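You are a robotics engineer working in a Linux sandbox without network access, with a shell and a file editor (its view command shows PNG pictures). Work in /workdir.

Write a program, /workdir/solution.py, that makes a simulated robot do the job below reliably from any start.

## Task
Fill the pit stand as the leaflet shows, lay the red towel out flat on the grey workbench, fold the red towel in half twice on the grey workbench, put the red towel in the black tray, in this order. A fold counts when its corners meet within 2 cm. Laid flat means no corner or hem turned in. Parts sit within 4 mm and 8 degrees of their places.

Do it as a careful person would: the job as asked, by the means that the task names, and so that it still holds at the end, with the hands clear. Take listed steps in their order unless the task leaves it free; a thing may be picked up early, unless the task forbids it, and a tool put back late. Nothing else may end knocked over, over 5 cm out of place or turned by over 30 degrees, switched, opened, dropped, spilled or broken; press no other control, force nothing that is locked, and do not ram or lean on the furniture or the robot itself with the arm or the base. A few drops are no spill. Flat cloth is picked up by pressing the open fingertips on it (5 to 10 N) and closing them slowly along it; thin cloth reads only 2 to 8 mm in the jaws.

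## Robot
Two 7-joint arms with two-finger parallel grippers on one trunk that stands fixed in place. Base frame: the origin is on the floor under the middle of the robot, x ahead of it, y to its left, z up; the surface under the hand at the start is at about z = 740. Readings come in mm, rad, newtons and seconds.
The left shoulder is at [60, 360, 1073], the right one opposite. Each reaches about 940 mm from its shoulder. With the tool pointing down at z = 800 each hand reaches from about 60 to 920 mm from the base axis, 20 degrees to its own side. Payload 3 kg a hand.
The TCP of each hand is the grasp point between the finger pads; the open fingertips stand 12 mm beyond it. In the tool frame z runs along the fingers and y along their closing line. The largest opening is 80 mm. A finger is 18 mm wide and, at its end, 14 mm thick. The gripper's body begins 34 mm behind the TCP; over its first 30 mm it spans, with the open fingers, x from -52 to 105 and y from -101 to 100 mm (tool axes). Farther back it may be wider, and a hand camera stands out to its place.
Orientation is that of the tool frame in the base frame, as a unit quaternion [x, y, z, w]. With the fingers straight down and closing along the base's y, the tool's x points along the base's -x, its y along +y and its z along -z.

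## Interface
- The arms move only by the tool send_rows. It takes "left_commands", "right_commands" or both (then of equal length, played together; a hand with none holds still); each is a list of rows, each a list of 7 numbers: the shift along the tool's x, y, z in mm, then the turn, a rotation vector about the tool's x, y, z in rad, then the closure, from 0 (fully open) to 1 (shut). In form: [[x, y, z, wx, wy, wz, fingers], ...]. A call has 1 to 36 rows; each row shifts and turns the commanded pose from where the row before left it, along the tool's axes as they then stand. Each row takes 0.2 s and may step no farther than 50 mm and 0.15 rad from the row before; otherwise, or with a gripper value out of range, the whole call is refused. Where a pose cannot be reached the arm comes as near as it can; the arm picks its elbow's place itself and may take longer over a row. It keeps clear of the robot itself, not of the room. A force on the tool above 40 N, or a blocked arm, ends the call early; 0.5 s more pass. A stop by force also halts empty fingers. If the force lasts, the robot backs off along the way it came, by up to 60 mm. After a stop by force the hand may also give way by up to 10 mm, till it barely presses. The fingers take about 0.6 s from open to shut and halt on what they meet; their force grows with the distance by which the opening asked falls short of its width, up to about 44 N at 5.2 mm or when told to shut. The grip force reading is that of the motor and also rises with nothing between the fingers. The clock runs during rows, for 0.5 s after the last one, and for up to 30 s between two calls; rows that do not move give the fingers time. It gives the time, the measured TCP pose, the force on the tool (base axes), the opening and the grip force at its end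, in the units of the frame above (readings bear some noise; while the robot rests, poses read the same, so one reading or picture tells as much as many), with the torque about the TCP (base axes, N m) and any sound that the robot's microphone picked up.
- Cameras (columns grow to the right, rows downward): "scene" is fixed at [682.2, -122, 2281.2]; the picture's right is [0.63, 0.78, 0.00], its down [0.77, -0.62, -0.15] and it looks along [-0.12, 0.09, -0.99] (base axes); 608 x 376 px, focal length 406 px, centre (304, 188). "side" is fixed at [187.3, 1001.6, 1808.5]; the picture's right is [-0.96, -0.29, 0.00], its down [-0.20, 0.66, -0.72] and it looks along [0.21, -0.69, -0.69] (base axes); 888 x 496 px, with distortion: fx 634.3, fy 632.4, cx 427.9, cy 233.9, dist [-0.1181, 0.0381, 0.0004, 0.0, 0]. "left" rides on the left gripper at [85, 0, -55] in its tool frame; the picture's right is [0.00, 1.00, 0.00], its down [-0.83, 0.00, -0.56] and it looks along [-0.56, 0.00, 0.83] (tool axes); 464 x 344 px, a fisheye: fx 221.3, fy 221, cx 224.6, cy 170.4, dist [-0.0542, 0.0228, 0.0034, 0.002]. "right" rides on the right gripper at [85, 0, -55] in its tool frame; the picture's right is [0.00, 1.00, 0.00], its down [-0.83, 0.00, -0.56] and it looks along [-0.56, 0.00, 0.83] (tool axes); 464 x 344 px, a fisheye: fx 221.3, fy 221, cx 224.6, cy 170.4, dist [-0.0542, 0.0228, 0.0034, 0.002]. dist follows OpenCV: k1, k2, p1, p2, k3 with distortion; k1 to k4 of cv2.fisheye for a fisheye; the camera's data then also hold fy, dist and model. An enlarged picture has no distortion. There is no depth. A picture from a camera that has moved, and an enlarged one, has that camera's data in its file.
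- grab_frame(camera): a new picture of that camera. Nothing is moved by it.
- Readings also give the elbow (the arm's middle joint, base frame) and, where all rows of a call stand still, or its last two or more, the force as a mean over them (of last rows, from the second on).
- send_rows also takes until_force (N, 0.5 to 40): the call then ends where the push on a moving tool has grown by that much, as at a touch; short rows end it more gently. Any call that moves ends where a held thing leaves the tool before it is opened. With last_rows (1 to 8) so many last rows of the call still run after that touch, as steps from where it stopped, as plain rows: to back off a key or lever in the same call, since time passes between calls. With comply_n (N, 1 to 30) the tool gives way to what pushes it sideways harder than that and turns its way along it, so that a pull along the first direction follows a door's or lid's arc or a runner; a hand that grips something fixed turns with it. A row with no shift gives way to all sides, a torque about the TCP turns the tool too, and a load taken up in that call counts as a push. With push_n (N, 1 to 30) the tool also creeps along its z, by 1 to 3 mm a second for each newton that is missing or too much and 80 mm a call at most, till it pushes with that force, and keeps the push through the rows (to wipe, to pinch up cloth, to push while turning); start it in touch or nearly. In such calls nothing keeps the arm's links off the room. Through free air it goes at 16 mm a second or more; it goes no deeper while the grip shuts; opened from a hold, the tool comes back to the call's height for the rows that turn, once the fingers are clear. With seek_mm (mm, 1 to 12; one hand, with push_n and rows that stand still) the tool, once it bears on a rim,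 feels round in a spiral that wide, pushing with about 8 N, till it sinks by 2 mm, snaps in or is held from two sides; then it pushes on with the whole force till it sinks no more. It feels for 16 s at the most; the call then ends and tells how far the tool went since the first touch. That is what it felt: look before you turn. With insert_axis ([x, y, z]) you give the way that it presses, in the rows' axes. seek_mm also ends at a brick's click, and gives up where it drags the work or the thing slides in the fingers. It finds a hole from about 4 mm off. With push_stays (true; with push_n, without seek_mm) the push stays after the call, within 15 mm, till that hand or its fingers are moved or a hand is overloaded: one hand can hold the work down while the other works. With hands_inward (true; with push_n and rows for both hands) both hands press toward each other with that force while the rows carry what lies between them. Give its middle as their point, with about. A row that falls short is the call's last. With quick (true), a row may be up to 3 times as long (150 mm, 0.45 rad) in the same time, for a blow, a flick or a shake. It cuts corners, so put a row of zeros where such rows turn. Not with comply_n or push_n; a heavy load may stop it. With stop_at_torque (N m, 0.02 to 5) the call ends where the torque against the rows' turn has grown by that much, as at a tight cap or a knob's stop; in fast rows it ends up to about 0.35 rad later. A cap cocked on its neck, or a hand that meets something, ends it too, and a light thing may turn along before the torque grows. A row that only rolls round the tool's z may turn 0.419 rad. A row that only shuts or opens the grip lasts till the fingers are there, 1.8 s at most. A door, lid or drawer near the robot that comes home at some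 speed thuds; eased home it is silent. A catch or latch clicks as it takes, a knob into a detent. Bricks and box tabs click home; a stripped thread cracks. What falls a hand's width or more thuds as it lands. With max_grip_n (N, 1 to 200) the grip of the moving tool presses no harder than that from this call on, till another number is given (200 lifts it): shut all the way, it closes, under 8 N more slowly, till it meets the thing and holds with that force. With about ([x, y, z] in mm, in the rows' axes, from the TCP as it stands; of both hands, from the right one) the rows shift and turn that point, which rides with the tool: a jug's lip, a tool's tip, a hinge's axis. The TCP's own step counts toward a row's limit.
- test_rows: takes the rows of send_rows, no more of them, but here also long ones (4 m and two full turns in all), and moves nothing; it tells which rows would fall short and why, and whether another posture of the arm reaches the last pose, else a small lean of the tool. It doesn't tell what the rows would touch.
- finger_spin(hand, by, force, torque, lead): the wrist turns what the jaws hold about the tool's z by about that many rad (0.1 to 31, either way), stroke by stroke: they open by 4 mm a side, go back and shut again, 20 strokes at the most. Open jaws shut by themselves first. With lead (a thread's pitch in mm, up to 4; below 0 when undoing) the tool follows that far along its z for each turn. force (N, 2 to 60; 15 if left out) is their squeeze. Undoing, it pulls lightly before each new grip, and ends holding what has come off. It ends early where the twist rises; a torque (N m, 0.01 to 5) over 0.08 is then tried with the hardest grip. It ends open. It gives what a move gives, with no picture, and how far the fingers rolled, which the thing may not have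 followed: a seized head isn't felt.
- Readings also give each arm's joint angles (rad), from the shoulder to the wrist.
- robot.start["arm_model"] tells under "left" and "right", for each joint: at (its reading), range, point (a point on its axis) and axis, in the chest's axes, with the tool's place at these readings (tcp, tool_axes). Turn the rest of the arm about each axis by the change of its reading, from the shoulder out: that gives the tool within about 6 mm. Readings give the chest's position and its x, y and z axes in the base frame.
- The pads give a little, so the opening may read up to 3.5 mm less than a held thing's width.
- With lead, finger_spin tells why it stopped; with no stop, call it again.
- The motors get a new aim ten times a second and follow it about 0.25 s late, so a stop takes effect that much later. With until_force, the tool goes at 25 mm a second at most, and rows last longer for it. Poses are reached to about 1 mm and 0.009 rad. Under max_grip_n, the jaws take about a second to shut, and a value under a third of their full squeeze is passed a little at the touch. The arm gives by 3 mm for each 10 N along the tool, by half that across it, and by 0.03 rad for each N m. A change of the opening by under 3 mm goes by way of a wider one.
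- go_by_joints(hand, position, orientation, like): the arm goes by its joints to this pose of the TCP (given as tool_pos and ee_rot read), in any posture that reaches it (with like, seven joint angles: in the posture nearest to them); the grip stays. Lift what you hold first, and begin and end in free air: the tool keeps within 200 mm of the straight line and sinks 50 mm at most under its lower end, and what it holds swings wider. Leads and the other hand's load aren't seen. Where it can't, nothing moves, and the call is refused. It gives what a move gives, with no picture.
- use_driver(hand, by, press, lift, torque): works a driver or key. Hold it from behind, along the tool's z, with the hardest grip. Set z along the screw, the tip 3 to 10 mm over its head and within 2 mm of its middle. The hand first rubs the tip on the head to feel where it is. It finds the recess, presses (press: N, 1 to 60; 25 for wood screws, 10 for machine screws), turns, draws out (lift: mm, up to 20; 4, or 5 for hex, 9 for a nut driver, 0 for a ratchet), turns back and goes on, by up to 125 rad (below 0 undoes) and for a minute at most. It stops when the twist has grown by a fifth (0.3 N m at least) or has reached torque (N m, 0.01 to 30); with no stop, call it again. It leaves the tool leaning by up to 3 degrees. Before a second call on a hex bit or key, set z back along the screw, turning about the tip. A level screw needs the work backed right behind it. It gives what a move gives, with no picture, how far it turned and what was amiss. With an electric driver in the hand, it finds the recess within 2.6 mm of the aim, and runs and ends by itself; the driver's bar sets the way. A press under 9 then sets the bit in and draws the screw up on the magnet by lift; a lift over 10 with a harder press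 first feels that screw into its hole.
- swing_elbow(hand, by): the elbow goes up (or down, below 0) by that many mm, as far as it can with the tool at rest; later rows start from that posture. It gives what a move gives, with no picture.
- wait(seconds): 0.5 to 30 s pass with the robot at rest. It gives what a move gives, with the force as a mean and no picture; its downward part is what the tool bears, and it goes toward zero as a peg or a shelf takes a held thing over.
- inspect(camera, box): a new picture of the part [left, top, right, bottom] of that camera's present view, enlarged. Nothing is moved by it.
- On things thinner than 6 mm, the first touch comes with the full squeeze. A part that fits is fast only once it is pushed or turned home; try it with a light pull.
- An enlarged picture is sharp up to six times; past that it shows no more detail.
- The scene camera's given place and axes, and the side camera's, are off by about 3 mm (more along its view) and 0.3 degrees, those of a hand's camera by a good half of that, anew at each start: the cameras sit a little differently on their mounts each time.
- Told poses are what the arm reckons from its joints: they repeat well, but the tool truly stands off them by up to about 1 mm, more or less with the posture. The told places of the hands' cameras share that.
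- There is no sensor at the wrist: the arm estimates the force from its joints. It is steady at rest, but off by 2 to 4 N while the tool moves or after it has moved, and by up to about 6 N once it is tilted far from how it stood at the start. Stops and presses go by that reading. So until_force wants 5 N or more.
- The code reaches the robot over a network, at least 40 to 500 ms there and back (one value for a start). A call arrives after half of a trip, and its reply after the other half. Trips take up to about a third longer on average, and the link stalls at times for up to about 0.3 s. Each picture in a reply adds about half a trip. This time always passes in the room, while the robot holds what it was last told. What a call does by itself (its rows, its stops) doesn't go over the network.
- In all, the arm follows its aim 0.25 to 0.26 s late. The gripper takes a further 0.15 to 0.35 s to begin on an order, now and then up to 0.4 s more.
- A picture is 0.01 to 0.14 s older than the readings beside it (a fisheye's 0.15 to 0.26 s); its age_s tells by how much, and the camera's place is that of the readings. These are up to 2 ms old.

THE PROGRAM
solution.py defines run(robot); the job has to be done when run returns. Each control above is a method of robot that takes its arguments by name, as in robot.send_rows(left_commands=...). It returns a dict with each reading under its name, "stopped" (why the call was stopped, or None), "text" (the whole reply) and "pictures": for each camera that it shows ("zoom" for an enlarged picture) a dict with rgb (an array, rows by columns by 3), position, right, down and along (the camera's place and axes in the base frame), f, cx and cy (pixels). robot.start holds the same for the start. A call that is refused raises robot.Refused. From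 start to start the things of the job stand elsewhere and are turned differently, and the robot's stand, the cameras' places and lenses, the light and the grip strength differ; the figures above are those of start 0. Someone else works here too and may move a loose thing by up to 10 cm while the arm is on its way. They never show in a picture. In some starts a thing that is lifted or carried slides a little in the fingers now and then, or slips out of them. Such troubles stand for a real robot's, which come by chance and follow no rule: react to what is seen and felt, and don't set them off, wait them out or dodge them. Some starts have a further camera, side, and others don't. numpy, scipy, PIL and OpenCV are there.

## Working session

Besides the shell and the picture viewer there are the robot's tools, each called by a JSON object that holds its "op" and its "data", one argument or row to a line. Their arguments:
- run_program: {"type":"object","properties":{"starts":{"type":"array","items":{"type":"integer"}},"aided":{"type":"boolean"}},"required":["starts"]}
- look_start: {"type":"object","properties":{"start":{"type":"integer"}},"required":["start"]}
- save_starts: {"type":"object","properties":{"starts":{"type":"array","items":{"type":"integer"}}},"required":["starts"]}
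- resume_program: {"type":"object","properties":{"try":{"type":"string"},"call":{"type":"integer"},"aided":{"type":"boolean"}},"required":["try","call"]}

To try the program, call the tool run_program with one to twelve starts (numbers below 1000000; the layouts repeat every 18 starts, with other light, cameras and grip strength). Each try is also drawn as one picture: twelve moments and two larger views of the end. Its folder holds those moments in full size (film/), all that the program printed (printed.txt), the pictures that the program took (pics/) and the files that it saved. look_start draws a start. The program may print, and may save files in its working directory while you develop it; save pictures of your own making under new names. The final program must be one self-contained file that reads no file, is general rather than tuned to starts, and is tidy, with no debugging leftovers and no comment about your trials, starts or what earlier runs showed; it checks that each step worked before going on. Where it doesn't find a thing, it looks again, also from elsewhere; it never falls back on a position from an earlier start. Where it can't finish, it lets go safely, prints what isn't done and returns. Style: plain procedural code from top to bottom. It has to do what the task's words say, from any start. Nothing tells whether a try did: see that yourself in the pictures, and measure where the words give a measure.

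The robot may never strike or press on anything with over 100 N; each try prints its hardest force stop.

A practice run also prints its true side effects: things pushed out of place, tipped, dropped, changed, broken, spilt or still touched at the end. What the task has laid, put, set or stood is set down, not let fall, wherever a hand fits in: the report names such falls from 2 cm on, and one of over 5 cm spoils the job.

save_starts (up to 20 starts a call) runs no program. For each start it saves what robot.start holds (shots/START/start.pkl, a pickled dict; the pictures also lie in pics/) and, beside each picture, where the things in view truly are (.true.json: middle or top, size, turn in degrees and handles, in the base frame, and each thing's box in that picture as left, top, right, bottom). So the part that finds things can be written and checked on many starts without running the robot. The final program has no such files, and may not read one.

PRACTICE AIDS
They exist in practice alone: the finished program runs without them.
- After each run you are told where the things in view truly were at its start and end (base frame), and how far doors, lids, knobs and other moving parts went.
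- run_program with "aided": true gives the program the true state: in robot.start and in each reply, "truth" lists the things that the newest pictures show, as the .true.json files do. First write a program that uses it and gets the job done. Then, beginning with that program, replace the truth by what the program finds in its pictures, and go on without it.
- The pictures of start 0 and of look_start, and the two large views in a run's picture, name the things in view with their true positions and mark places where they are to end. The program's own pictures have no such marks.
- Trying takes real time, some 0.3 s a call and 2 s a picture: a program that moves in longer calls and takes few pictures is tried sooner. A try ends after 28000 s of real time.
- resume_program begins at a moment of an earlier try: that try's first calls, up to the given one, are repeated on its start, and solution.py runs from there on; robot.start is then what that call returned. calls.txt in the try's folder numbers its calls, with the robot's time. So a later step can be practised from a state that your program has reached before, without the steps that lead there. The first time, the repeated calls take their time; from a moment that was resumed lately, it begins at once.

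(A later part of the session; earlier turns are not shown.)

```bash
cd /workdir && cat src/f_cloth.py src/g_towel.py
```

```text
# ---------------------------------------------------------------- seeing the towel

TOWEL_SIZE = np.array([294.0, 312.0])
CLOTH_Z = BENCH_Z + 5.0


def towel_rim(view):
    """The outline of the largest red patch, anticlockwise with a point each mm; None if there is none."""
    mask = ndimage.binary_opening(coloured(cv2.GaussianBlur(balanced(view), (0, 0), 0.8), 'towel') > 0.5)
    contours, _ = cv2.findContours(mask.astype(np.uint8), cv2.RETR_EXTERNAL, cv2.CHAIN_APPROX_NONE)
    if max(map(cv2.contourArea, contours), default=0) < 3000:
        return None
    rim = on_level(view, max(contours, key=cv2.contourArea)[:, 0], CLOTH_Z)
    rim = ndimage.gaussian_filter1d(rim, 1.0, axis=0, mode='wrap')
    run = np.cumsum(length(rim - np.roll(rim, 1, 0)))
    return np.column_stack([np.interp(np.arange(run[-1]), run, c, period=run[-1]) for c in rim.T])


def bend(rim, near, far):
    """By how much the outline turns left at each point, between its stretches so far before and behind it."""
    before, behind = np.roll(rim, near, 0) - np.roll(rim, far, 0), np.roll(rim, -far, 0) - np.roll(rim, -near, 0)
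    return np.degrees(np.arctan2(np.cross(before, behind)[:, 2], (before * behind).sum(1)))


def corners_of(view, rim):
    """The outline's corners: place, directions of the two hems, and the doubt that it is a true corner lying flat."""
    turning, image = bend(rim, 0, 12), cv2.GaussianBlur(balanced(view), (0, 0), 1.5)
    corners = []
    for i in np.flatnonzero((turning == ndimage.maximum_filter1d(turning, 31, mode='wrap')) & (turning > 35)):
        around = np.roll(rim, -i, 0)
        hems = unit([around[28] - around[4], around[-28] - around[-4]])
        patch = sample(image, project(view, rim[i] + np.array(list(itertools.product(range(5, 32, 4), repeat=2))) @ hems))
        doubt = (abs(bend(rim, 3, 14)[i] - 90) / 20 + abs(bend(rim, 14, 36)[i] - 90) / 25
                 + max(70 - bend(rim, 0, 6)[i], 0) / 12 + 20 * (patch[:, 1] / (patch[:, 0] + 0.01)).std())
        corners.append({'place': rim[i], 'hems': hems, 'doubt': doubt})
    return corners


def clear_charts():
    """Charts of the towel's and the tray's part of the bench, with both arms out of the way."""
    for hand in HANDS:
        rise(hand)
    park('left')
    park('right', off_the_bench=True)
    middle = place_of(S['poses']['bench'])[:2].astype(int)
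    yield from charts(area=(middle - (450, 640), middle + (380, 300)))


def see_towel():
    """Finds the towel: its outline, its corners and the rectangle round it."""
    for view in clear_charts():
        rim = towel_rim(view)
        if rim is not None and sample(ndimage.minimum_filter(view['rgb'].max(2), 9), project(view, rim)).min() > 0:
            break
    else:
        raise Trouble('the towel is not seen')
    centre, size, angle = cv2.minAreaRect(rim[:, :2].astype(np.float32))
    quarters = round(angle / 90)
    return {'view': view, 'rim': rim, 'corners': corners_of(view, rim), 'size': np.roll(size, quarters),
            'pose': shift(at_height(centre, CLOTH_Z)) @ turn(UP, angle - 90 * quarters)}


def rectangle(pose, size):
    """The corners of a rectangle: near left, near right, far right, far left."""
    return carry(pose, np.array([(-1, 1, 0), (-1, -1, 0), (1, -1, 0), (1, 1, 0)]) * (*size, 0) / 2)


def quadrangle(towel):
    """The outline's points that lie farthest toward each corner of its rectangle."""
    outward = rectangle(towel['pose'], (1, 1)) - place_of(towel['pose'])
    return towel['rim'][np.argmax(towel['rim'] @ outward.T, 0)]


def shortfall(towel):
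    """How far the outline stays, at most, inside its rectangle."""
    return (towel['size'] / 2 - np.abs(carry(inverse(towel['pose']), towel['rim'])[:, :2])).min(1).max()


def look_at_corner(hand, place, within=24):
    """How far from the given place the hand's camera sees that corner of the towel."""
    view = look(hand, carry(shift(place), ring(min(pose_of(hand)[2, 3] - BENCH_Z + 15, 75), 0)))
    rim = towel_rim(view)
    offsets = [] if rim is None else [corner['place'] - place for corner in corners_of(view, rim)]
    log('corner', hand, offsets and min(offsets, key=length))
    if min(map(length, offsets), default=np.inf) > within:
        raise Trouble('the towel is no longer where it was')
    return min(offsets, key=length)


# ---------------------------------------------------------------- handling the towel

INSET = 16.0
GATHERED = 33.0
LAYER = 4.0
PINCH_OPENING = 44.0
PINCH_HOVER = 110.0
# Orders of a rectangle's corners for the folds: away from the robot, and from side to side.
FOLD_AWAY = [(0, 1, 2, 3)]
FOLD_SIDEWAYS = [(1, 2, 3, 0), (0, 3, 2, 1), (2, 1, 0, 3)]


def strokes(path, outward, layers, every=1, **notes):
    """The ways for a hand to pinch so many layers at a hem and take its fingertips along a path.

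    One finger comes down beside the hem, on its outward side; the hand slants so that this finger reaches the bench.
    The planner gets the pose over the path's beginning, and every so many of its poses.
    """
    options, outward = [], np.broadcast_to(outward, np.shape(path))
    slant = shift(path[0]) @ turn(np.cross(UP, outward[0]), 4.5 * layers) @ shift(-path[0])
    for side, lean in itertools.product((-90, 90), (0, -8, 8, -16, 16, -24, 22)):
        course = [pointing_down(place, heading(out) + side, lean) @ shift(0, 0, -12) for place, out in zip(path, outward)]
        course[0] = slant @ course[0]
        options.append(dict(notes, layers=layers, course=course, poses=[raised(course[0], PINCH_HOVER), *course[::every]],
                            cost=abs(lean) / 8, lean=(side, lean)))
    return options


def plan_strokes(options, ignore=()):
    """The best way for one hand, or for both, to make one of its strokes; None if there is none."""
    if len(options) == 2:
        return best_pair(options, PINCH_OPENING, ignore)
    (hand, choices), = options.items()
    ways = ways_to_do(hand, choices, PINCH_OPENING, ignore, S['parked'][OTHER[hand]])
    return {hand: ways[0], 'cost': ways[0]['cost']} if ways else None


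def hands_of(plan):
    return [hand for hand in HANDS if hand in plan]


def pinch(plan):
    """Pinches the towel where the planned strokes begin, going by the corner that each hand sees there."""
    hands = hands_of(plan)
    for hand in reversed(hands):
        travel(hand, plan[hand]['joints'][0])
    move({hand: [FULL_OPENING] for hand in hands})
    tools = {}
    for hand in hands:
        offset = look_at_corner(hand, plan[hand]['corner'])
        plan[hand] = dict(plan[hand], course=shift(offset) @ plan[hand]['course'], corner=plan[hand]['corner'] + offset)
        tools[hand] = raised(plan[hand]['course'][0], 8 + LAYER * plan[hand]['layers'] / 2)
    move({hand: [raised(tool, 20), tool] for hand, tool in tools.items()}, pace=20.0)
    for hand in hands:
        look_at_corner(hand, plan[hand]['corner'])
    for force in (7.0, 9.0, 10.0):
        move({hand: 6 * [PINCH_OPENING] + PAR['close'] + 4 * [0.0] for hand in tools}, push_n=force)
        log('pinched', [(h, pose_of(h)[2, 3], width_of(h)) for h in tools])
        tools = {hand: tool for hand, tool in tools.items() if width_of(hand) < 1.0}
        if not tools:
            return
        move({hand: [tool, PINCH_OPENING] for hand, tool in tools.items()})
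    raise Trouble('the fingers do not catch the towel')


def follow(plan, first, last=None, pace=25.0):
    """Takes the pinched towel along a stretch of the planned strokes."""
    move({hand: plan[hand]['course'][first:last] for hand in hands_of(plan)}, pace=pace)
    if min(map(width_of, hands_of(plan))) < 1.0:
        raise Trouble('the towel has slipped from the fingers')


def release(plan):
    """Opens the fingers gently and draws them out from under the hem."""
    hands = hands_of(plan)
    move({hand: [width_of(hand) + wider for wider in (6, 13, 20)] for hand in hands})
    move({hand: [shift(15 * plan[hand]['onward'] + up * UP) @ pose_of(hand) for up in (12, 80)] for hand in hands}, pace=15.0)


# ---------------------------------------------------------------- laying the towel flat

def arc(begin, end):
    """The way of a hem that is folded over."""
    part = np.linspace(0, 1, 13)[:, None]
    return (begin + (end - begin) * (1 - np.cos(np.pi * part)) / 2
            + 0.38 * length(end - begin) * np.sin(np.pi * part) * UP)


def folding_strokes(corners, layers):
    """The strokes with which the left hand takes the first corner onto the last, and the right the second onto the third."""
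    options = {}
    for hand, (corner, goal, beside, across) in (('left', corners[[0, 3, 1, 2]]), ('right', corners[[1, 2, 0, 3]])):
        onward = unit(goal - corner)
        path = arc(corner + INSET * (onward + unit(beside - corner)),
                   goal - GATHERED * onward + INSET * unit(across - goal) + 2 * LAYER * layers * UP)
        options[hand] = strokes(path, -onward, layers, 6, onward=onward, corner=corner, to_goal=goal - corner)
    return options


def best_fold(corners, orders, layers, ignore=()):
    """The best plan for folding a piece with these corners, taken in one of the orders; None if there is none."""
    plans = [plan_strokes(folding_strokes(corners[list(order)], layers), ignore) for order in orders]
    return min(filter(None, plans), key=lambda plan: plan['cost'], default=None)


def choose_sheet():
    """Where the towel is to be laid flat, and how far to the right the tray has to go for that."""
    middle = place_of(S['poses']['bench'])
    sheets = [shift(at_height(middle + (x, y, 0), CLOTH_Z)) @ turn(UP, angle)
              for x in range(-310, -130, 15) for y in range(-260, 0, 10) for angle in range(-30, 21, 10)]
    corners = rectangle(np.eye(4), TOWEL_SIZE)
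    edge = np.linspace(corners, np.roll(corners, 1, 0), 12).reshape(-1, 3)
    edges = np.array([carry(sheet, edge) for sheet in sheets])
    room = free_room(edges, ['tray'])
    asides = np.arange(0, bench_margin(place_of(S['poses']['tray']) * (0, 1, 0) + middle * (1, 0, 0)) - 125, 10)
    tray_room = np.array([level_distance('tray', edges + (0, aside, 0)).min(1) for aside in asides])
    enough = tray_room > np.where(asides, 30, 16)[:, None]
    aside = np.where(enough.any(0), asides[enough.argmax(0)], 999)
    balls = np.vstack([carry(pointing_down(0.9 * corner + 12 * UP, heading(corner * (0, -1, 0))), HAND_BALLS[:, :3])
                       for corner in corners])
    balls = np.array([carry(sheet, balls) for sheet in sheets])
    hand_room = np.min([(distance_to(name, balls) - np.tile(HAND_BALLS[:, 3], 4)).min(1)
                        for name in S['obstacles'] if name != 'tray'], 0)
    cramped = np.min([length((edges - shoulder(hand))[..., :2]).min(1) for hand in HANDS], 0)
    stretched = sum(np.maximum(length([carry(sheet, spot)[:2] - shoulder(hand)[:2] for sheet in sheets]) - reach, 0)
                    for hand, spot, reach in (('left', (0, -156, 0), 780), ('right', (147, 156, 0), 720)))
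    cost = (stretched / 8 + 3 * gap_cost(room.min(1) - 6) + 3 * gap_cost(hand_room) + 3 * (aside > 0) + aside / 60
            + np.maximum(330 - cramped, 0) / 15 + [abs(heading(sheet[:3, 0])) / 15 for sheet in sheets])
    for _ in range(12):
        best = cost.argmin()
        sheet, ignore = sheets[best], ['tray'] if aside[best] else []
        log('sheet', place_of(sheets[best]) - middle, round(heading(sheets[best][:3, 0])), 'aside', aside[best], 'room %.0f hand %.0f cramped %.0f str %.0f cost %.1f' % (room[best].min(), hand_room[best], cramped[best], stretched[best], cost[best]))
        if (best_fold(rectangle(sheet, TOWEL_SIZE), FOLD_AWAY, 1, ignore)
                and best_fold(rectangle(sheet @ shift(73, 0, 0), TOWEL_SIZE / (2, 1)), FOLD_SIDEWAYS[:1], 2, ignore)):
            return sheet, aside[best]
        cost += 5 * (length(edges - edges[best]).max(1) < 25)
    raise Trouble('there is no room to lay the towel flat')


def find_tray(views, screens=()):
    """Finds the tray anew in the first of the views that shows it; tells how far it is from where it was thought to be."""
    before = S['poses']['tray']
    for view in views:
        pose, share = refine(view, SHAPES['tray'], before, ON_THE_LEVEL, 5.0, screens=screens)
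        log('tray share', view['camera'], share, place_of(pose - before))
        if share < 0.6:
            pose = find_large(view, 'tray') if 'along' not in view else None
        if pose is not None:
            note('tray', 'tray', pose)
            return place_of(pose - before)
    raise Trouble('the tray is not seen')


def look_at_tray(hand):
    return find_tray(itertools.chain([look(hand, solid_of('tray', S['poses']['tray']))], clear_charts()))


def slide_tray(by):
    """Takes the tray by its rim and slides it; keeps how far it has been slid in all."""
    tray, options = S['poses']['tray'], []
    for quarter, half in enumerate((108.5, 103.5, 108.5, 103.5)):
        side = tray @ turn(UP, 90 * quarter)
        begin = carry(side, (half + 5, 0, 18))
        options += [dict(o, cost=o['cost'] + 3 * abs(side[:3, 1] @ unit(by)), outward=side[:3, 0])
                    for o in strokes([begin, begin + by, begin + by + 80 * UP], side[:3, 0], 0)]
    plan = plan_strokes({'right': options}, ['tray'])
    if not plan:
        raise Trouble('the tray cannot be slid')
    travel('right', plan['right']['joints'][0])
    move({'right': [26.0]})
    offset = look_at_tray('right')
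    if length(offset) > 12 or length(joints_of('right') - plan['right']['joints'][0]) > 0.3:
        return
    begin, end, clear = shift(offset) @ plan['right']['course']
    move({'right': [raised(begin, 20)]}, pace=20.0)
    if lower_to_touch('right', begin, 8.0):
        raise Trouble('the hand met something at the rim of the tray')
    inward = shift(-5 * plan['right']['outward'])
    for steps in ([8.0, 0.0, 0.0, 0.0], [inward @ end], [18.0], [inward @ clear]):
        move({'right': steps}, pace=15.0, may_stop=True)
    note('tray', 'tray', shift(by) @ S['poses']['tray'])
    S['tray slid'] = S['tray slid'] + by
    S['tray slid'] = S['tray slid'] + look_at_tray('right')
    log('tray slid', S['tray slid'])


def corner_pinch(corner, toward):
    """Where to pinch a corner, and the way out across the hem that runs most nearly in that direction."""
    hem, other = sorted(corner['hems'], key=lambda hem: -hem @ toward)
    inward = unit(other - (other @ hem) * hem)
    return corner['place'] + INSET * (inward + hem * (1 + max(other @ hem, 0))), -inward


def drag_closer(corner, trailing, sheet):
    """Pulls the towel by a corner till both hands reach that corner and the trailing one; False if no hand can."""
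    target = carry(sheet, (-40, 110, 0))
    for far in range(100, 400, 30):
        by = far * unit(target - corner['place'])
        goal = corner['place'] + by
        follows = goal + min(length(trailing['place'] - goal), 300) * unit(trailing['place'] - goal)
        if length(goal - target) < 30 or max(length((goal - shoulder('left'))[:2]), length((follows - shoulder('right'))[:2])) < 730:
            break
    options = []
    for toward in corner['hems']:
        begin, outward = corner_pinch(corner, toward)
        options += strokes([begin, begin + 0.2 * by + 50 * UP, begin + 0.8 * by + 35 * UP, begin + by + 3 * UP],
                           outward, 1, onward=outward, corner=corner['place'])
    plans = [plan for hand in HANDS for plan in [plan_strokes({hand: options})] if plan]
    if not plans:
        return False
    plan = min(plans, key=lambda plan: plan['cost'])
    log('drag', hands_of(plan), by)
    pinch(plan)
    follow(plan, 1)
    release(plan)
    return True


def spreading_strokes(corners, sheet):
    """The strokes that lift the towel by two corners, let it hang and draw it down onto the bench toward the robot."""
    across = corners['left']['place'] - corners['right']['place']
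    options, span, ahead = {}, length(across) - 2 * INSET, np.cross(across, UP)
    for hand in HANDS:
        begin, outward = corner_pinch(corners[hand], corners[OTHER[hand]]['place'] - corners[hand]['place'])
        slack, taut = SIDE[hand] * min(span, 240) / 2, SIDE[hand] * (TOWEL_SIZE[1] / 2 - INSET - 1.5)
        path = [begin, begin + 170 * UP, *carry(sheet, [(159, slack, 325), (159, taut, 325), (159, taut, 303), (139, taut, 258),
                                                        (39, taut, 153), (-61, taut, 48), (-119, taut, 3)])]
        options[hand] = strokes(path, 2 * [outward] + 7 * [np.sign(outward @ ahead) * sheet[:3, 0]], 1, 2,
                                onward=-sheet[:3, 0], corner=corners[hand]['place'])
    return options


def spread(plan):
    pinch(plan)
    follow(plan, 1, 3, pace=30.0)
    if move({hand: [plan[hand]['course'][3]] for hand in HANDS}, pace=5.0, may_stop=True, until_force=7.0):
        for hand in HANDS:
            plan[hand]['course'] = shift(place_of(pose_of(hand) - plan[hand]['course'][3])) @ plan[hand]['course']
    follow(plan, 4)
    release(plan)


def lay_flat(towel):
    """One step toward a flat towel: makes room, pulls it within reach, or spreads it by two corners."""
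    sheet, aside = choose_sheet()
    if aside:
        slide_tray(np.array([0, -aside, 0.0]))
        return
    pairs = [(left, right) for left, right in itertools.permutations(towel['corners'], 2) if left['place'][1] > right['place'][1]]

    def doubt(pair):
        span = length(pair[0]['place'] - pair[1]['place'])
        askew = abs(wrap(heading(pair[0]['place'] - pair[1]['place']) - 90))
        return (pair[0]['doubt'] + pair[1]['doubt'] + max(span - 335, 180 - span, 0) / 10 + askew / 90
                + S['spreads'] * S['chance'].random())

    pairs.sort(key=doubt)
    log('pairs', [(l['place'][:2], r['place'][:2], round(l['doubt'], 1), round(r['doubt'], 1)) for l, r in pairs[:2]])
    for left, right in pairs:
        plan = plan_strokes(spreading_strokes({'left': left, 'right': right}, sheet))
        if plan:
            S['spreads'] += 1
            log('spread', plan['left']['lean'], plan['right']['lean'], plan['cost'])
            spread(plan)
            return
        if drag_closer(left, right, sheet) or drag_closer(right, left, sheet):
            return
    raise Trouble('no hand can get at a corner of the towel')


# ---------------------------------------------------------------- folding the towel and putting it away

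def fold(corners, orders, layers):
    """Folds the towel in half; on the way the hands look where the corners have to go."""
    plan = best_fold(corners, orders, layers)
    if not plan:
        raise Trouble('the hands cannot fold the towel where it lies')
    log('follow', [(h, plan[h]['lean'], plan[h]['onward']) for h in HANDS], plan['cost'])
    pinch(plan)
    peek('pinched')
    follow(plan, 1, 8)
    for hand in HANDS:
        offset = look_at_corner(hand, plan[hand]['corner'] + plan[hand]['to_goal'], 30)
        plan[hand]['course'] = shift(offset) @ plan[hand]['course']
    peek('mid')
    follow(plan, 8)
    peek('end')
    release(plan)


def put_in_tray(towel):
    half, options = towel['size'][0] / 2, []
    edge = towel['pose'] @ turn(UP, PAR['edge'])
    lift = carry(edge, [(half - INSET, 0, 0), (half - 30, 0, 55), (0, 0, 110), (-half, 0, 150), (-half, 0, 205)])
    for quarter in range(4):
        tray = raised_to(S['poses']['tray'], CLOTH_Z + 4) @ turn(UP, 90 * quarter)
        lay = carry(tray, [(half, 0, 205), (half, 0, 145), (half - 12, 0, 115), (20, 0, 75), (-15, 0, 45), (GATHERED - half, 0, 12)])
        options += strokes([*lift, *lay], 5 * [edge[:3, 0]] + 6 * [tray[:3, 0] * np.sign(tray[:3, 0] @ edge[:3, 0])], 4, 2,
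                           onward=-tray[:3, 0], corner=quadrangle(towel)[(3 + PAR['edge'] // 90) % 4])
    plan = plan_strokes({'right': options}, ['tray'])
    pinch(plan)
    peek('pinched')
    follow(plan, 1, 6)
    peek('mid')
    follow(plan, 6)
    peek('end')
    release(plan)
```

```bash
cd /workdir && cat src/b_cam.py src/c_fit.py
```

```text
# ---------------------------------------------------------------- cameras

def camera_pose(picture):
    return frame(picture['position'], picture['down'], picture['along'])


def read_cameras():
    pictures = S['robot'].start['pictures']
    S['cameras'] = {name: dict(p, pose=camera_pose(p)) for name, p in pictures.items()}
    S['fixed'] = [name for name in ('scene', 'side') if name in pictures]
    S['mount'] = {h: inverse(pose_of(h)) @ S['cameras'][h]['pose'] for h in HANDS}
    S['drift'] = {name: np.zeros(3) for name in pictures}


def project(view, points):
    local = (np.asarray(points, float) - view['pose'][:3, 3]) @ view['pose'][:3, :3]
    if view.get('model') == 'fisheye':
        off_axis = length(local[..., :2]) + 1e-9
        angle = np.arctan2(off_axis, local[..., 2])
        scale = angle * np.polyval([*view['dist'][::-1], 1], angle ** 2) / off_axis
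    else:
        scale = 1 / np.maximum(local[..., 2], 1.0)
        if view.get('model') == 'radial':
            scale = scale * np.polyval([*view['dist'][1::-1], 1], (length(local[..., :2]) * scale) ** 2)
    return local[..., :2] * scale[..., None] * (view['f'], view.get('fy', view['f'])) + (view['cx'], view['cy']) - 0.5


def rays(view, pixels):
    flat = (np.asarray(pixels, float) + 0.5 - (view['cx'], view['cy'])) / view['f']
    return unit(flat @ view['pose'][:3, :2].T + view['pose'][:3, 2])


def on_level(view, pixels, z):
    """Where the pixels of an enlarged picture lie on the level plane at height z."""
    ray, eye = rays(view, pixels), place_of(view['pose'])
    return eye + ray * (z - eye[2]) / np.minimum(ray[..., 2:], -1e-3)


def present_view(camera):
    told = pose_of(camera) @ S['mount'][camera] if camera in HANDS else S['cameras'][camera]['pose']
    return dict(S['cameras'][camera], pose=told @ shift(S['drift'][camera]))


def box_about(camera, points):
    """The box of the camera's present view that holds the points."""
    whole = present_view(camera)
    pixels, size = project(whole, points), np.array(whole['rgb'].shape[1::-1])
    low = np.clip(pixels.min(0), 0, size - 24)
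    return low, np.clip(pixels.max(0), low + 24, size)


def enlarge(camera, low, high):
    view = call('inspect', camera=camera, box=[int(v) for v in (*low, *high)])['pictures']['zoom']
    return dict(view, camera=camera, pose=camera_pose(view) @ shift(S['drift'][camera]))


def look(camera, points):
    """An enlarged picture that shows the points."""
    return enlarge(camera, *box_about(camera, points))


def chart(camera, low, high, zoom=3.0):
    """Enlarged pictures, joined into a view straight down, 1 mm a pixel on the bench."""
    eye = place_of(present_view(camera)['pose'])
    view = {'camera': camera, 'pose': frame(eye, [-1, 0, 0], -UP), 'f': eye[2] - BENCH_Z,
            'cx': high[1] - eye[1], 'cy': high[0] - eye[0]}
    pixels = np.dstack(np.meshgrid(np.arange(high[1] - low[1]), np.arange(high[0] - low[0])))
    bench = on_level(view, pixels, BENCH_Z)
    view['rgb'] = np.zeros(bench.shape, np.uint8)
    first, last = box_about(camera, bench[::20, ::20].reshape(-1, 3))
    tile = np.array(S['cameras'][camera]['rgb'].shape[1::-1]) / zoom
    counts = np.ceil((last - first) / tile / 0.93).astype(int)
    for corner in itertools.product(*map(np.linspace, first, np.maximum(last - tile, 0), counts)):
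        part = enlarge(camera, corner, np.minimum(corner + tile, tile * zoom))
        source = project(part, bench)
        shown = in_picture(part, source) & (carry(inverse(part['pose']), bench)[..., 2] > 50)
        view['rgb'][shown] = sample(part['rgb'], source)[shown]
    return view


def in_picture(view, pixels, border=2):
    return ((pixels >= border) & (pixels <= np.array(view['rgb'].shape[1::-1]) - 1 - border)).all(-1)


def sample(image, pixels):
    """The image's values at pixels of any shape, between the pixel centres too."""
    grid = np.asarray(pixels, np.float32).reshape(len(pixels), -1, 2)
    values = cv2.remap(image, grid, None, cv2.INTER_LINEAR, borderMode=cv2.BORDER_REPLICATE)
    return values.reshape(np.shape(pixels)[:-1] + image.shape[2:])


# ---------------------------------------------------------------- colours

# Hue, its tolerance, least and most saturation, least and most brightness against the bench's.
COLOURS = {
    'red': (2, 11, .45, 2, .2, 9), 'orange': (24, 9, .6, 2, .3, 9), 'wood': (33, 7, .28, .62, .5, 9),
    'yellow': (47, 8, .55, 2, .3, 9), 'green': (139, 20, .33, 2, .2, 9), 'teal': (180, 16, .5, 2, .2, 9),
    'blue': (222, 18, .5, 2, .05, 9), 'purple': (282, 24, .35, 2, .2, 9), 'pink': (334, 15, .33, 2, .4, 9),
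    'black': (0, 999, -1, .4, -1, .7), 'silver': (0, 999, -1, .25, .85, 9), 'pale': (0, 999, -1, .28, .6, 9),
    'towel': (0, 15, .28, 2, 0, 9)}


def greyish(rgb):
    pixels = rgb[::4, ::4].reshape(-1, 3).astype(float)
    return pixels[(pixels.min(1) > 0.75 * pixels.max(1)) & (pixels.min(1) > 50)]


def balanced(view):
    """The picture with the bench's grey as 1."""
    grey = greyish(view['rgb'])
    if len(grey) < view['rgb'].size / 200:
        grey = greyish(S['cameras'][view['camera']]['rgb'])
    return (view['rgb'] / np.median(grey, 0)).astype(np.float32)


def coloured(image, colour):
    """How surely, from 0 to 1, each pixel of a balanced picture has the colour."""
    hue, saturation, value = cv2.split(cv2.cvtColor(image, cv2.COLOR_RGB2HSV))
    middle, tolerance, dullest, fullest, darkest, brightest = COLOURS[colour]
    margins = [(tolerance - np.abs(wrap(hue - middle))) / 5, (saturation - dullest) / .15,
               (fullest - saturation) / .15, (value - darkest) / .2, (brightest - value) / .45]
    return (np.clip(np.min(margins, 0) + 0.5, 0, 1) * (value > 0)).astype(np.float32)


def patches(mask):
    """The pixels of each connected patch of the mask, the largest first."""
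    labels, _ = ndimage.label(ndimage.binary_opening(mask))
    found = [np.argwhere(labels[box] == k + 1)[:, ::-1] + (box[1].start, box[0].start)
             for k, box in enumerate(ndimage.find_objects(labels))]
    return sorted(found, key=len, reverse=True)


def slopes(image, blur):
    """The relative change of each colour from pixel to pixel: to the right, and downward."""
    smooth = cv2.GaussianBlur(image, (0, 0), blur)
    light = cv2.GaussianBlur(image.mean(2), (0, 0), 8)[..., None] + 0.4
    return [cv2.Sobel(smooth, -1, *order, scale=1 / 8) / light for order in ((1, 0), (0, 1))]


# ---------------------------------------------------------------- shapes

def ring(radius, z, sides=24):
    angles = np.arange(sides) * 2 * np.pi / sides
    return np.column_stack([radius * np.cos(angles), radius * np.sin(angles), np.full(sides, z)])


def turned(*profile, sides=24):
    return np.vstack([ring(radius, z, sides) for radius, z in profile])


def slab(width, depth, corner, *heights):
    points = carry(turn(UP, 11.25), turned(*[(corner, z) for z in heights], sides=16))
    return points + np.sign(points) * (width / 2 - corner, depth / 2 - corner, 0)


def on_leaflet(*corners):
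    return carry(turn([1, 0, 0], LEAFLET_SLOPE), [(x, y, 0) for x, y in corners])


# A shape is a list of convex pieces, stacked along z from the middle of the thing's foot. A piece has
# the thing's 'own' colour, is 'pale', or is a flat 'mark' of which only the rim shows.
STAND_HEIGHT = 22.0
BOARD_HEIGHT = 6.0
LEAFLET_SLOPE = 60.0
SHAPES = {
    'tube': [('pale', turned((11.7, 0), (12.6, 1), (12.6, 22.3))), ('own', turned((12.7, 22.3), (12.7, 44.2))),
             ('pale', turned((12.6, 44.2), (12.6, 47.7), (7.5, 55.3))), ('own', turned((7.5, 55.3), (7.5, 65.5))),
             ('own', turned((3, 65.5), (1.6, 78.4)))],
    'battery': [('own', np.vstack([slab(16.1, 31.3, 1.8, 0), slab(17.8, 33, 2.6, 0.8, 21)])),
                ('pale', slab(18.3, 33.5, 2.6, 21, 37)),
                ('own', np.vstack([slab(17.8, 33, 2.6, 37, 57.2), slab(16.1, 31.3, 1.8, 58.1)]))],
    'driver': [('pale', turned((3.8, 0), (4.5, 0.7), (4.5, 10.5), (3.6, 12.5))), ('pale', turned((3.6, 12.5), (3.6, 34.3))),
               ('own', turned((7, 34.3), (9.6, 37.2), (9.6, 89.2), (8, 91.5), sides=6))],
    'pads': [('own', box_corners((0, side * 44.5, 2.4), (18, 9.1, 14.7))) for side in (-1, 1)],
    'stand': [('own', slab(209.4, 103.2, 4, 3, STAND_HEIGHT))],
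    'board': [('own', slab(240, 180, 7, 0, BOARD_HEIGHT))],
    'bench': [('mark', slab(820, 1230, 1, 0))],
    'tray': [('own', slab(220, 210, 18, 0, 30))],
    'leaflet': [('mark', on_leaflet((-210, 0), (210, 0), (210, 305), (-210, 305))),
                ('own', on_leaflet((72, 34), (194, 34), (194, 95), (72, 95))),
                ('own', on_leaflet((-62, 49), (48, 33), (57, 62), (-55, 72))),
                ('own', on_leaflet((-195, 179), (-85, 164), (-73, 203), (-180, 219)))]}
RIMS = {'tube': ring(13.2, 0), 'battery': slab(19.2, 34.2, .5, 0), 'driver': ring(5.1, 0)}


def hull_of(pixels):
    """The corners of the pixels' convex hull, as indices, and the outward normals of its sides."""
    order = cv2.convexHull(pixels.astype(np.float32), returnPoints=False)[:, 0]
    along = unit(np.roll(pixels[order], -1, 0) - pixels[order])
    return order, along[:, ::-1] * (1, -1)


def covered(pixels, corners, margin):
    order, normals = hull_of(corners)
    return (pixels @ normals.T - (corners[order] * normals).sum(1)).max(-1) < margin


def far_to_near(view, shape, pose):
    eye = carry(inverse(pose), place_of(view['pose']))
    return sorted(shape, key=lambda piece: -abs(piece[1][:, 2].mean() - eye[2]) * (piece[0] != 'mark'))


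def outline(view, shape, pose, spacing=1.5):
    """Points on the edges that the shape shows in this pose, and their normals in the picture."""
    points, normals = np.zeros((0, 3)), np.zeros((0, 2))
    for paint, corners in far_to_near(view, shape, pose):
        corners = carry(pose, corners)
        pixels = project(view, corners)
        order, outward = hull_of(pixels)
        loop = corners[[*order, order[0]]]
        run = np.concatenate([[0], np.cumsum(length(np.diff(pixels[[*order, order[0]]], axis=0)))])
        stops = np.arange(1e-3, run[-1], spacing * pixels_per_mm(view, loop[0]))
        shown = ~covered(project(view, points), pixels, 0.3) | (paint == 'mark')
        points = np.vstack([points[shown], np.column_stack([np.interp(stops, run, c) for c in loop.T])])
        normals = np.vstack([normals[shown], outward[np.searchsorted(run, stops) - 1]])
    return points, normals


def pixels_per_mm(view, point):
    return view['f'] / max((point - place_of(view['pose'])) @ view['pose'][:3, 2], 30.0)


def middle_of(shape):
    corners = np.vstack([corners for _, corners in shape])
    return (corners.min(0) + corners.max(0)) / 2


# ---------------------------------------------------------------- finding a shape in a picture

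def features(view, colour, point, grain):
    """The view at so many mm a pixel, with maps of the colour, of paleness and of the edges' directions."""
    scale = min(1 / (grain * pixels_per_mm(view, point)), 1.0)
    image = cv2.resize(balanced(view), None, fx=scale, fy=scale, interpolation=cv2.INTER_AREA)
    across, down = slopes(image, 0.9)
    twice = np.dstack([(across ** 2 - down ** 2).sum(2), 2 * (across * down).sum(2)])
    seen = ndimage.minimum_filter(image.max(2), 9) > 0
    edges = twice * (seen / (length(twice) + 0.05 ** 2))[..., None]
    return dict(view, f=view['f'] * scale, cx=view['cx'] * scale, cy=view['cy'] * scale,
                maps=np.dstack([coloured(image, colour), coloured(image, 'pale'), edges]).astype(np.float32))


def template(view, shape, pose):
    """Weights for the feature maps that add up to 1 where the shape stands in this pose, and their corner."""
    points, normals = outline(view, shape, pose)
    pixels = project(view, points)
    corner = np.floor(pixels.min(0)).astype(int) - 5
    paints = np.zeros(np.ceil(pixels.max(0) - corner + 6).astype(int)[::-1], np.uint8)
    for paint, corners in far_to_near(view, shape, pose):
        if paint != 'mark':
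            hull = cv2.convexHull(((project(view, carry(pose, corners)) - corner) * 16).astype(np.int32))
            cv2.fillConvexPoly(paints, hull, 1 if paint == 'own' else 2, shift=4)
    own, pale = paints == 1, paints == 2
    around = ndimage.binary_dilation(own, iterations=4) & ~own
    weights = np.dstack([0.45 * own / max(own.sum(), 1) - 0.25 * around / max(around.sum(), 1),
                         0.15 * pale / max(pale.sum(), 1), 0 * own, 0 * own]).astype(np.float32)
    twice = np.column_stack([normals[:, 0] ** 2 - normals[:, 1] ** 2, 2 * normals.prod(1)])
    np.add.at(weights[..., 2:], tuple(np.round(pixels - corner).astype(int).T[::-1]), 0.6 * twice / len(twice))
    return weights, corner


def slide_to_match(view, shape, pose, reach):
    """Slides the pose level, by up to the reach, to where the shape matches best; gives score and pose."""
    middle = carry(pose, middle_of(shape))
    if (carry(inverse(view['pose']), middle)[2]) < 60:
        return -1.0, pose
    weights, corner = template(view, shape, pose)
    span = int(reach * pixels_per_mm(view, middle)) + 1
    window = cv2.warpAffine(view['maps'], np.column_stack([np.eye(2), span - corner]),
                            (weights.shape[1] + 2 * span, weights.shape[0] + 2 * span), flags=cv2.INTER_NEAREST)
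    _, score, _, best = cv2.minMaxLoc(cv2.matchTemplate(window, weights, cv2.TM_CCORR))
    return score, shift(on_level(view, project(view, middle) + best - span, middle[2]) - middle) @ pose


def search(view, shape, rests, around, reach, floor=lambda place: BENCH_Z):
    """The best score and pose for the shape near a place, in a view with feature maps.

    A rest is a pose in which the shape lies on the plane z = 0, and the headings to try it in.
    """
    def settled(pose, rest):
        return raised_to(pose, floor(carry(pose, middle_of(shape))) + rest[2, 3])

    tries = []
    for rest, headings in rests:
        rest = shift(carry(rest, middle_of(shape)) * (-1, -1, 0)) @ rest
        for angle in headings:
            pose = settled(shift(around) @ turn(UP, angle) @ rest, rest)
            tries.append((*slide_to_match(view, shape, pose, reach), rest))
    tries.sort(key=lambda entry: -entry[0])
    return max((slide_to_match(view, shape, settled(pose, rest), 10) for _, pose, rest in tries[:8]),
               key=lambda entry: entry[0])


def best_matches(view, shape, colour, poses, grain):
    """The three poses that match best, after each has slid across the line of sight."""
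    overhead = frame([0, 0, 0], [-1, 0, 0], -UP)
    to_overhead = overhead @ inverse(view['pose'])
    maps = dict(features(view, colour, carry(poses[0], middle_of(shape)), grain), pose=overhead)
    tries = sorted((slide_to_match(maps, shape, to_overhead @ pose, 8) for pose in poses), key=lambda entry: -entry[0])
    return [inverse(to_overhead) @ pose for _, pose in tries[:3]]


def refine(view, shape, pose, slack, spread=3.0, axes=np.eye(4), screens=()):
    """Fits the shape's edges to the picture; gives the pose and the share of them that is there.

    The slack tells how freely the pose may shift along and turn about the axes.
    Screens are convex things in front of the shape.
    """
    across, down = slopes(balanced(view), 1.0)
    finest = max(1.2 / pixels_per_mm(view, place_of(pose)), 0.3)
    for width in np.geomspace(max(spread, finest), finest, 6):
        points, normals = outline(view, shape, pose)
        shown = in_picture(view, project(view, points), 4)
        for screen in screens:
            shown &= ~covered(project(view, points), project(view, screen), 1.5 * pixels_per_mm(view, screen[0]))
        if shown.sum() < 12:
            return pose, 0.0
        points, normals = points[shown], normals[shown]
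        pivot = shift(points.mean(0) - place_of(axes)) @ axes
        pixels, blur = project(view, points), width * pixels_per_mm(view, points.mean(0))
        offsets = np.linspace(-3, 3, 61) * blur
        line = pixels[:, None] + offsets[:, None] * normals[:, None]
        edge = length(sample(across, line) * normals[:, :1, None] + sample(down, line) * normals[:, 1:, None]) ** 2
        crest = ndimage.maximum_filter1d(edge, 1 + 2 * int(np.ceil(20 / blur))) + 1e-12
        edge = (edge / crest) ** 3 * crest / (crest + 0.02 ** 2)
        effect = np.column_stack([((project(view, carry(pivot @ nudge(step / 100) @ inverse(pivot), points))
                                    - pixels) * normals).sum(1) * 100 for step in np.diag(slack)])
        amount = np.zeros(6)
        for _ in range(8):
            near = edge * np.exp(-0.5 * ((offsets - (effect @ amount)[:, None]) / blur) ** 2) + 1e-12
            weight = near.max(1)
            amount = np.linalg.solve(effect.T * weight @ effect + 8 * blur ** 2 * np.eye(6),
                                     effect.T * weight @ (near @ offsets / near.sum(1)))
        pose = pivot @ nudge(amount * slack) @ inverse(pivot) @ pose
    return pose, float(weight.mean())
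```

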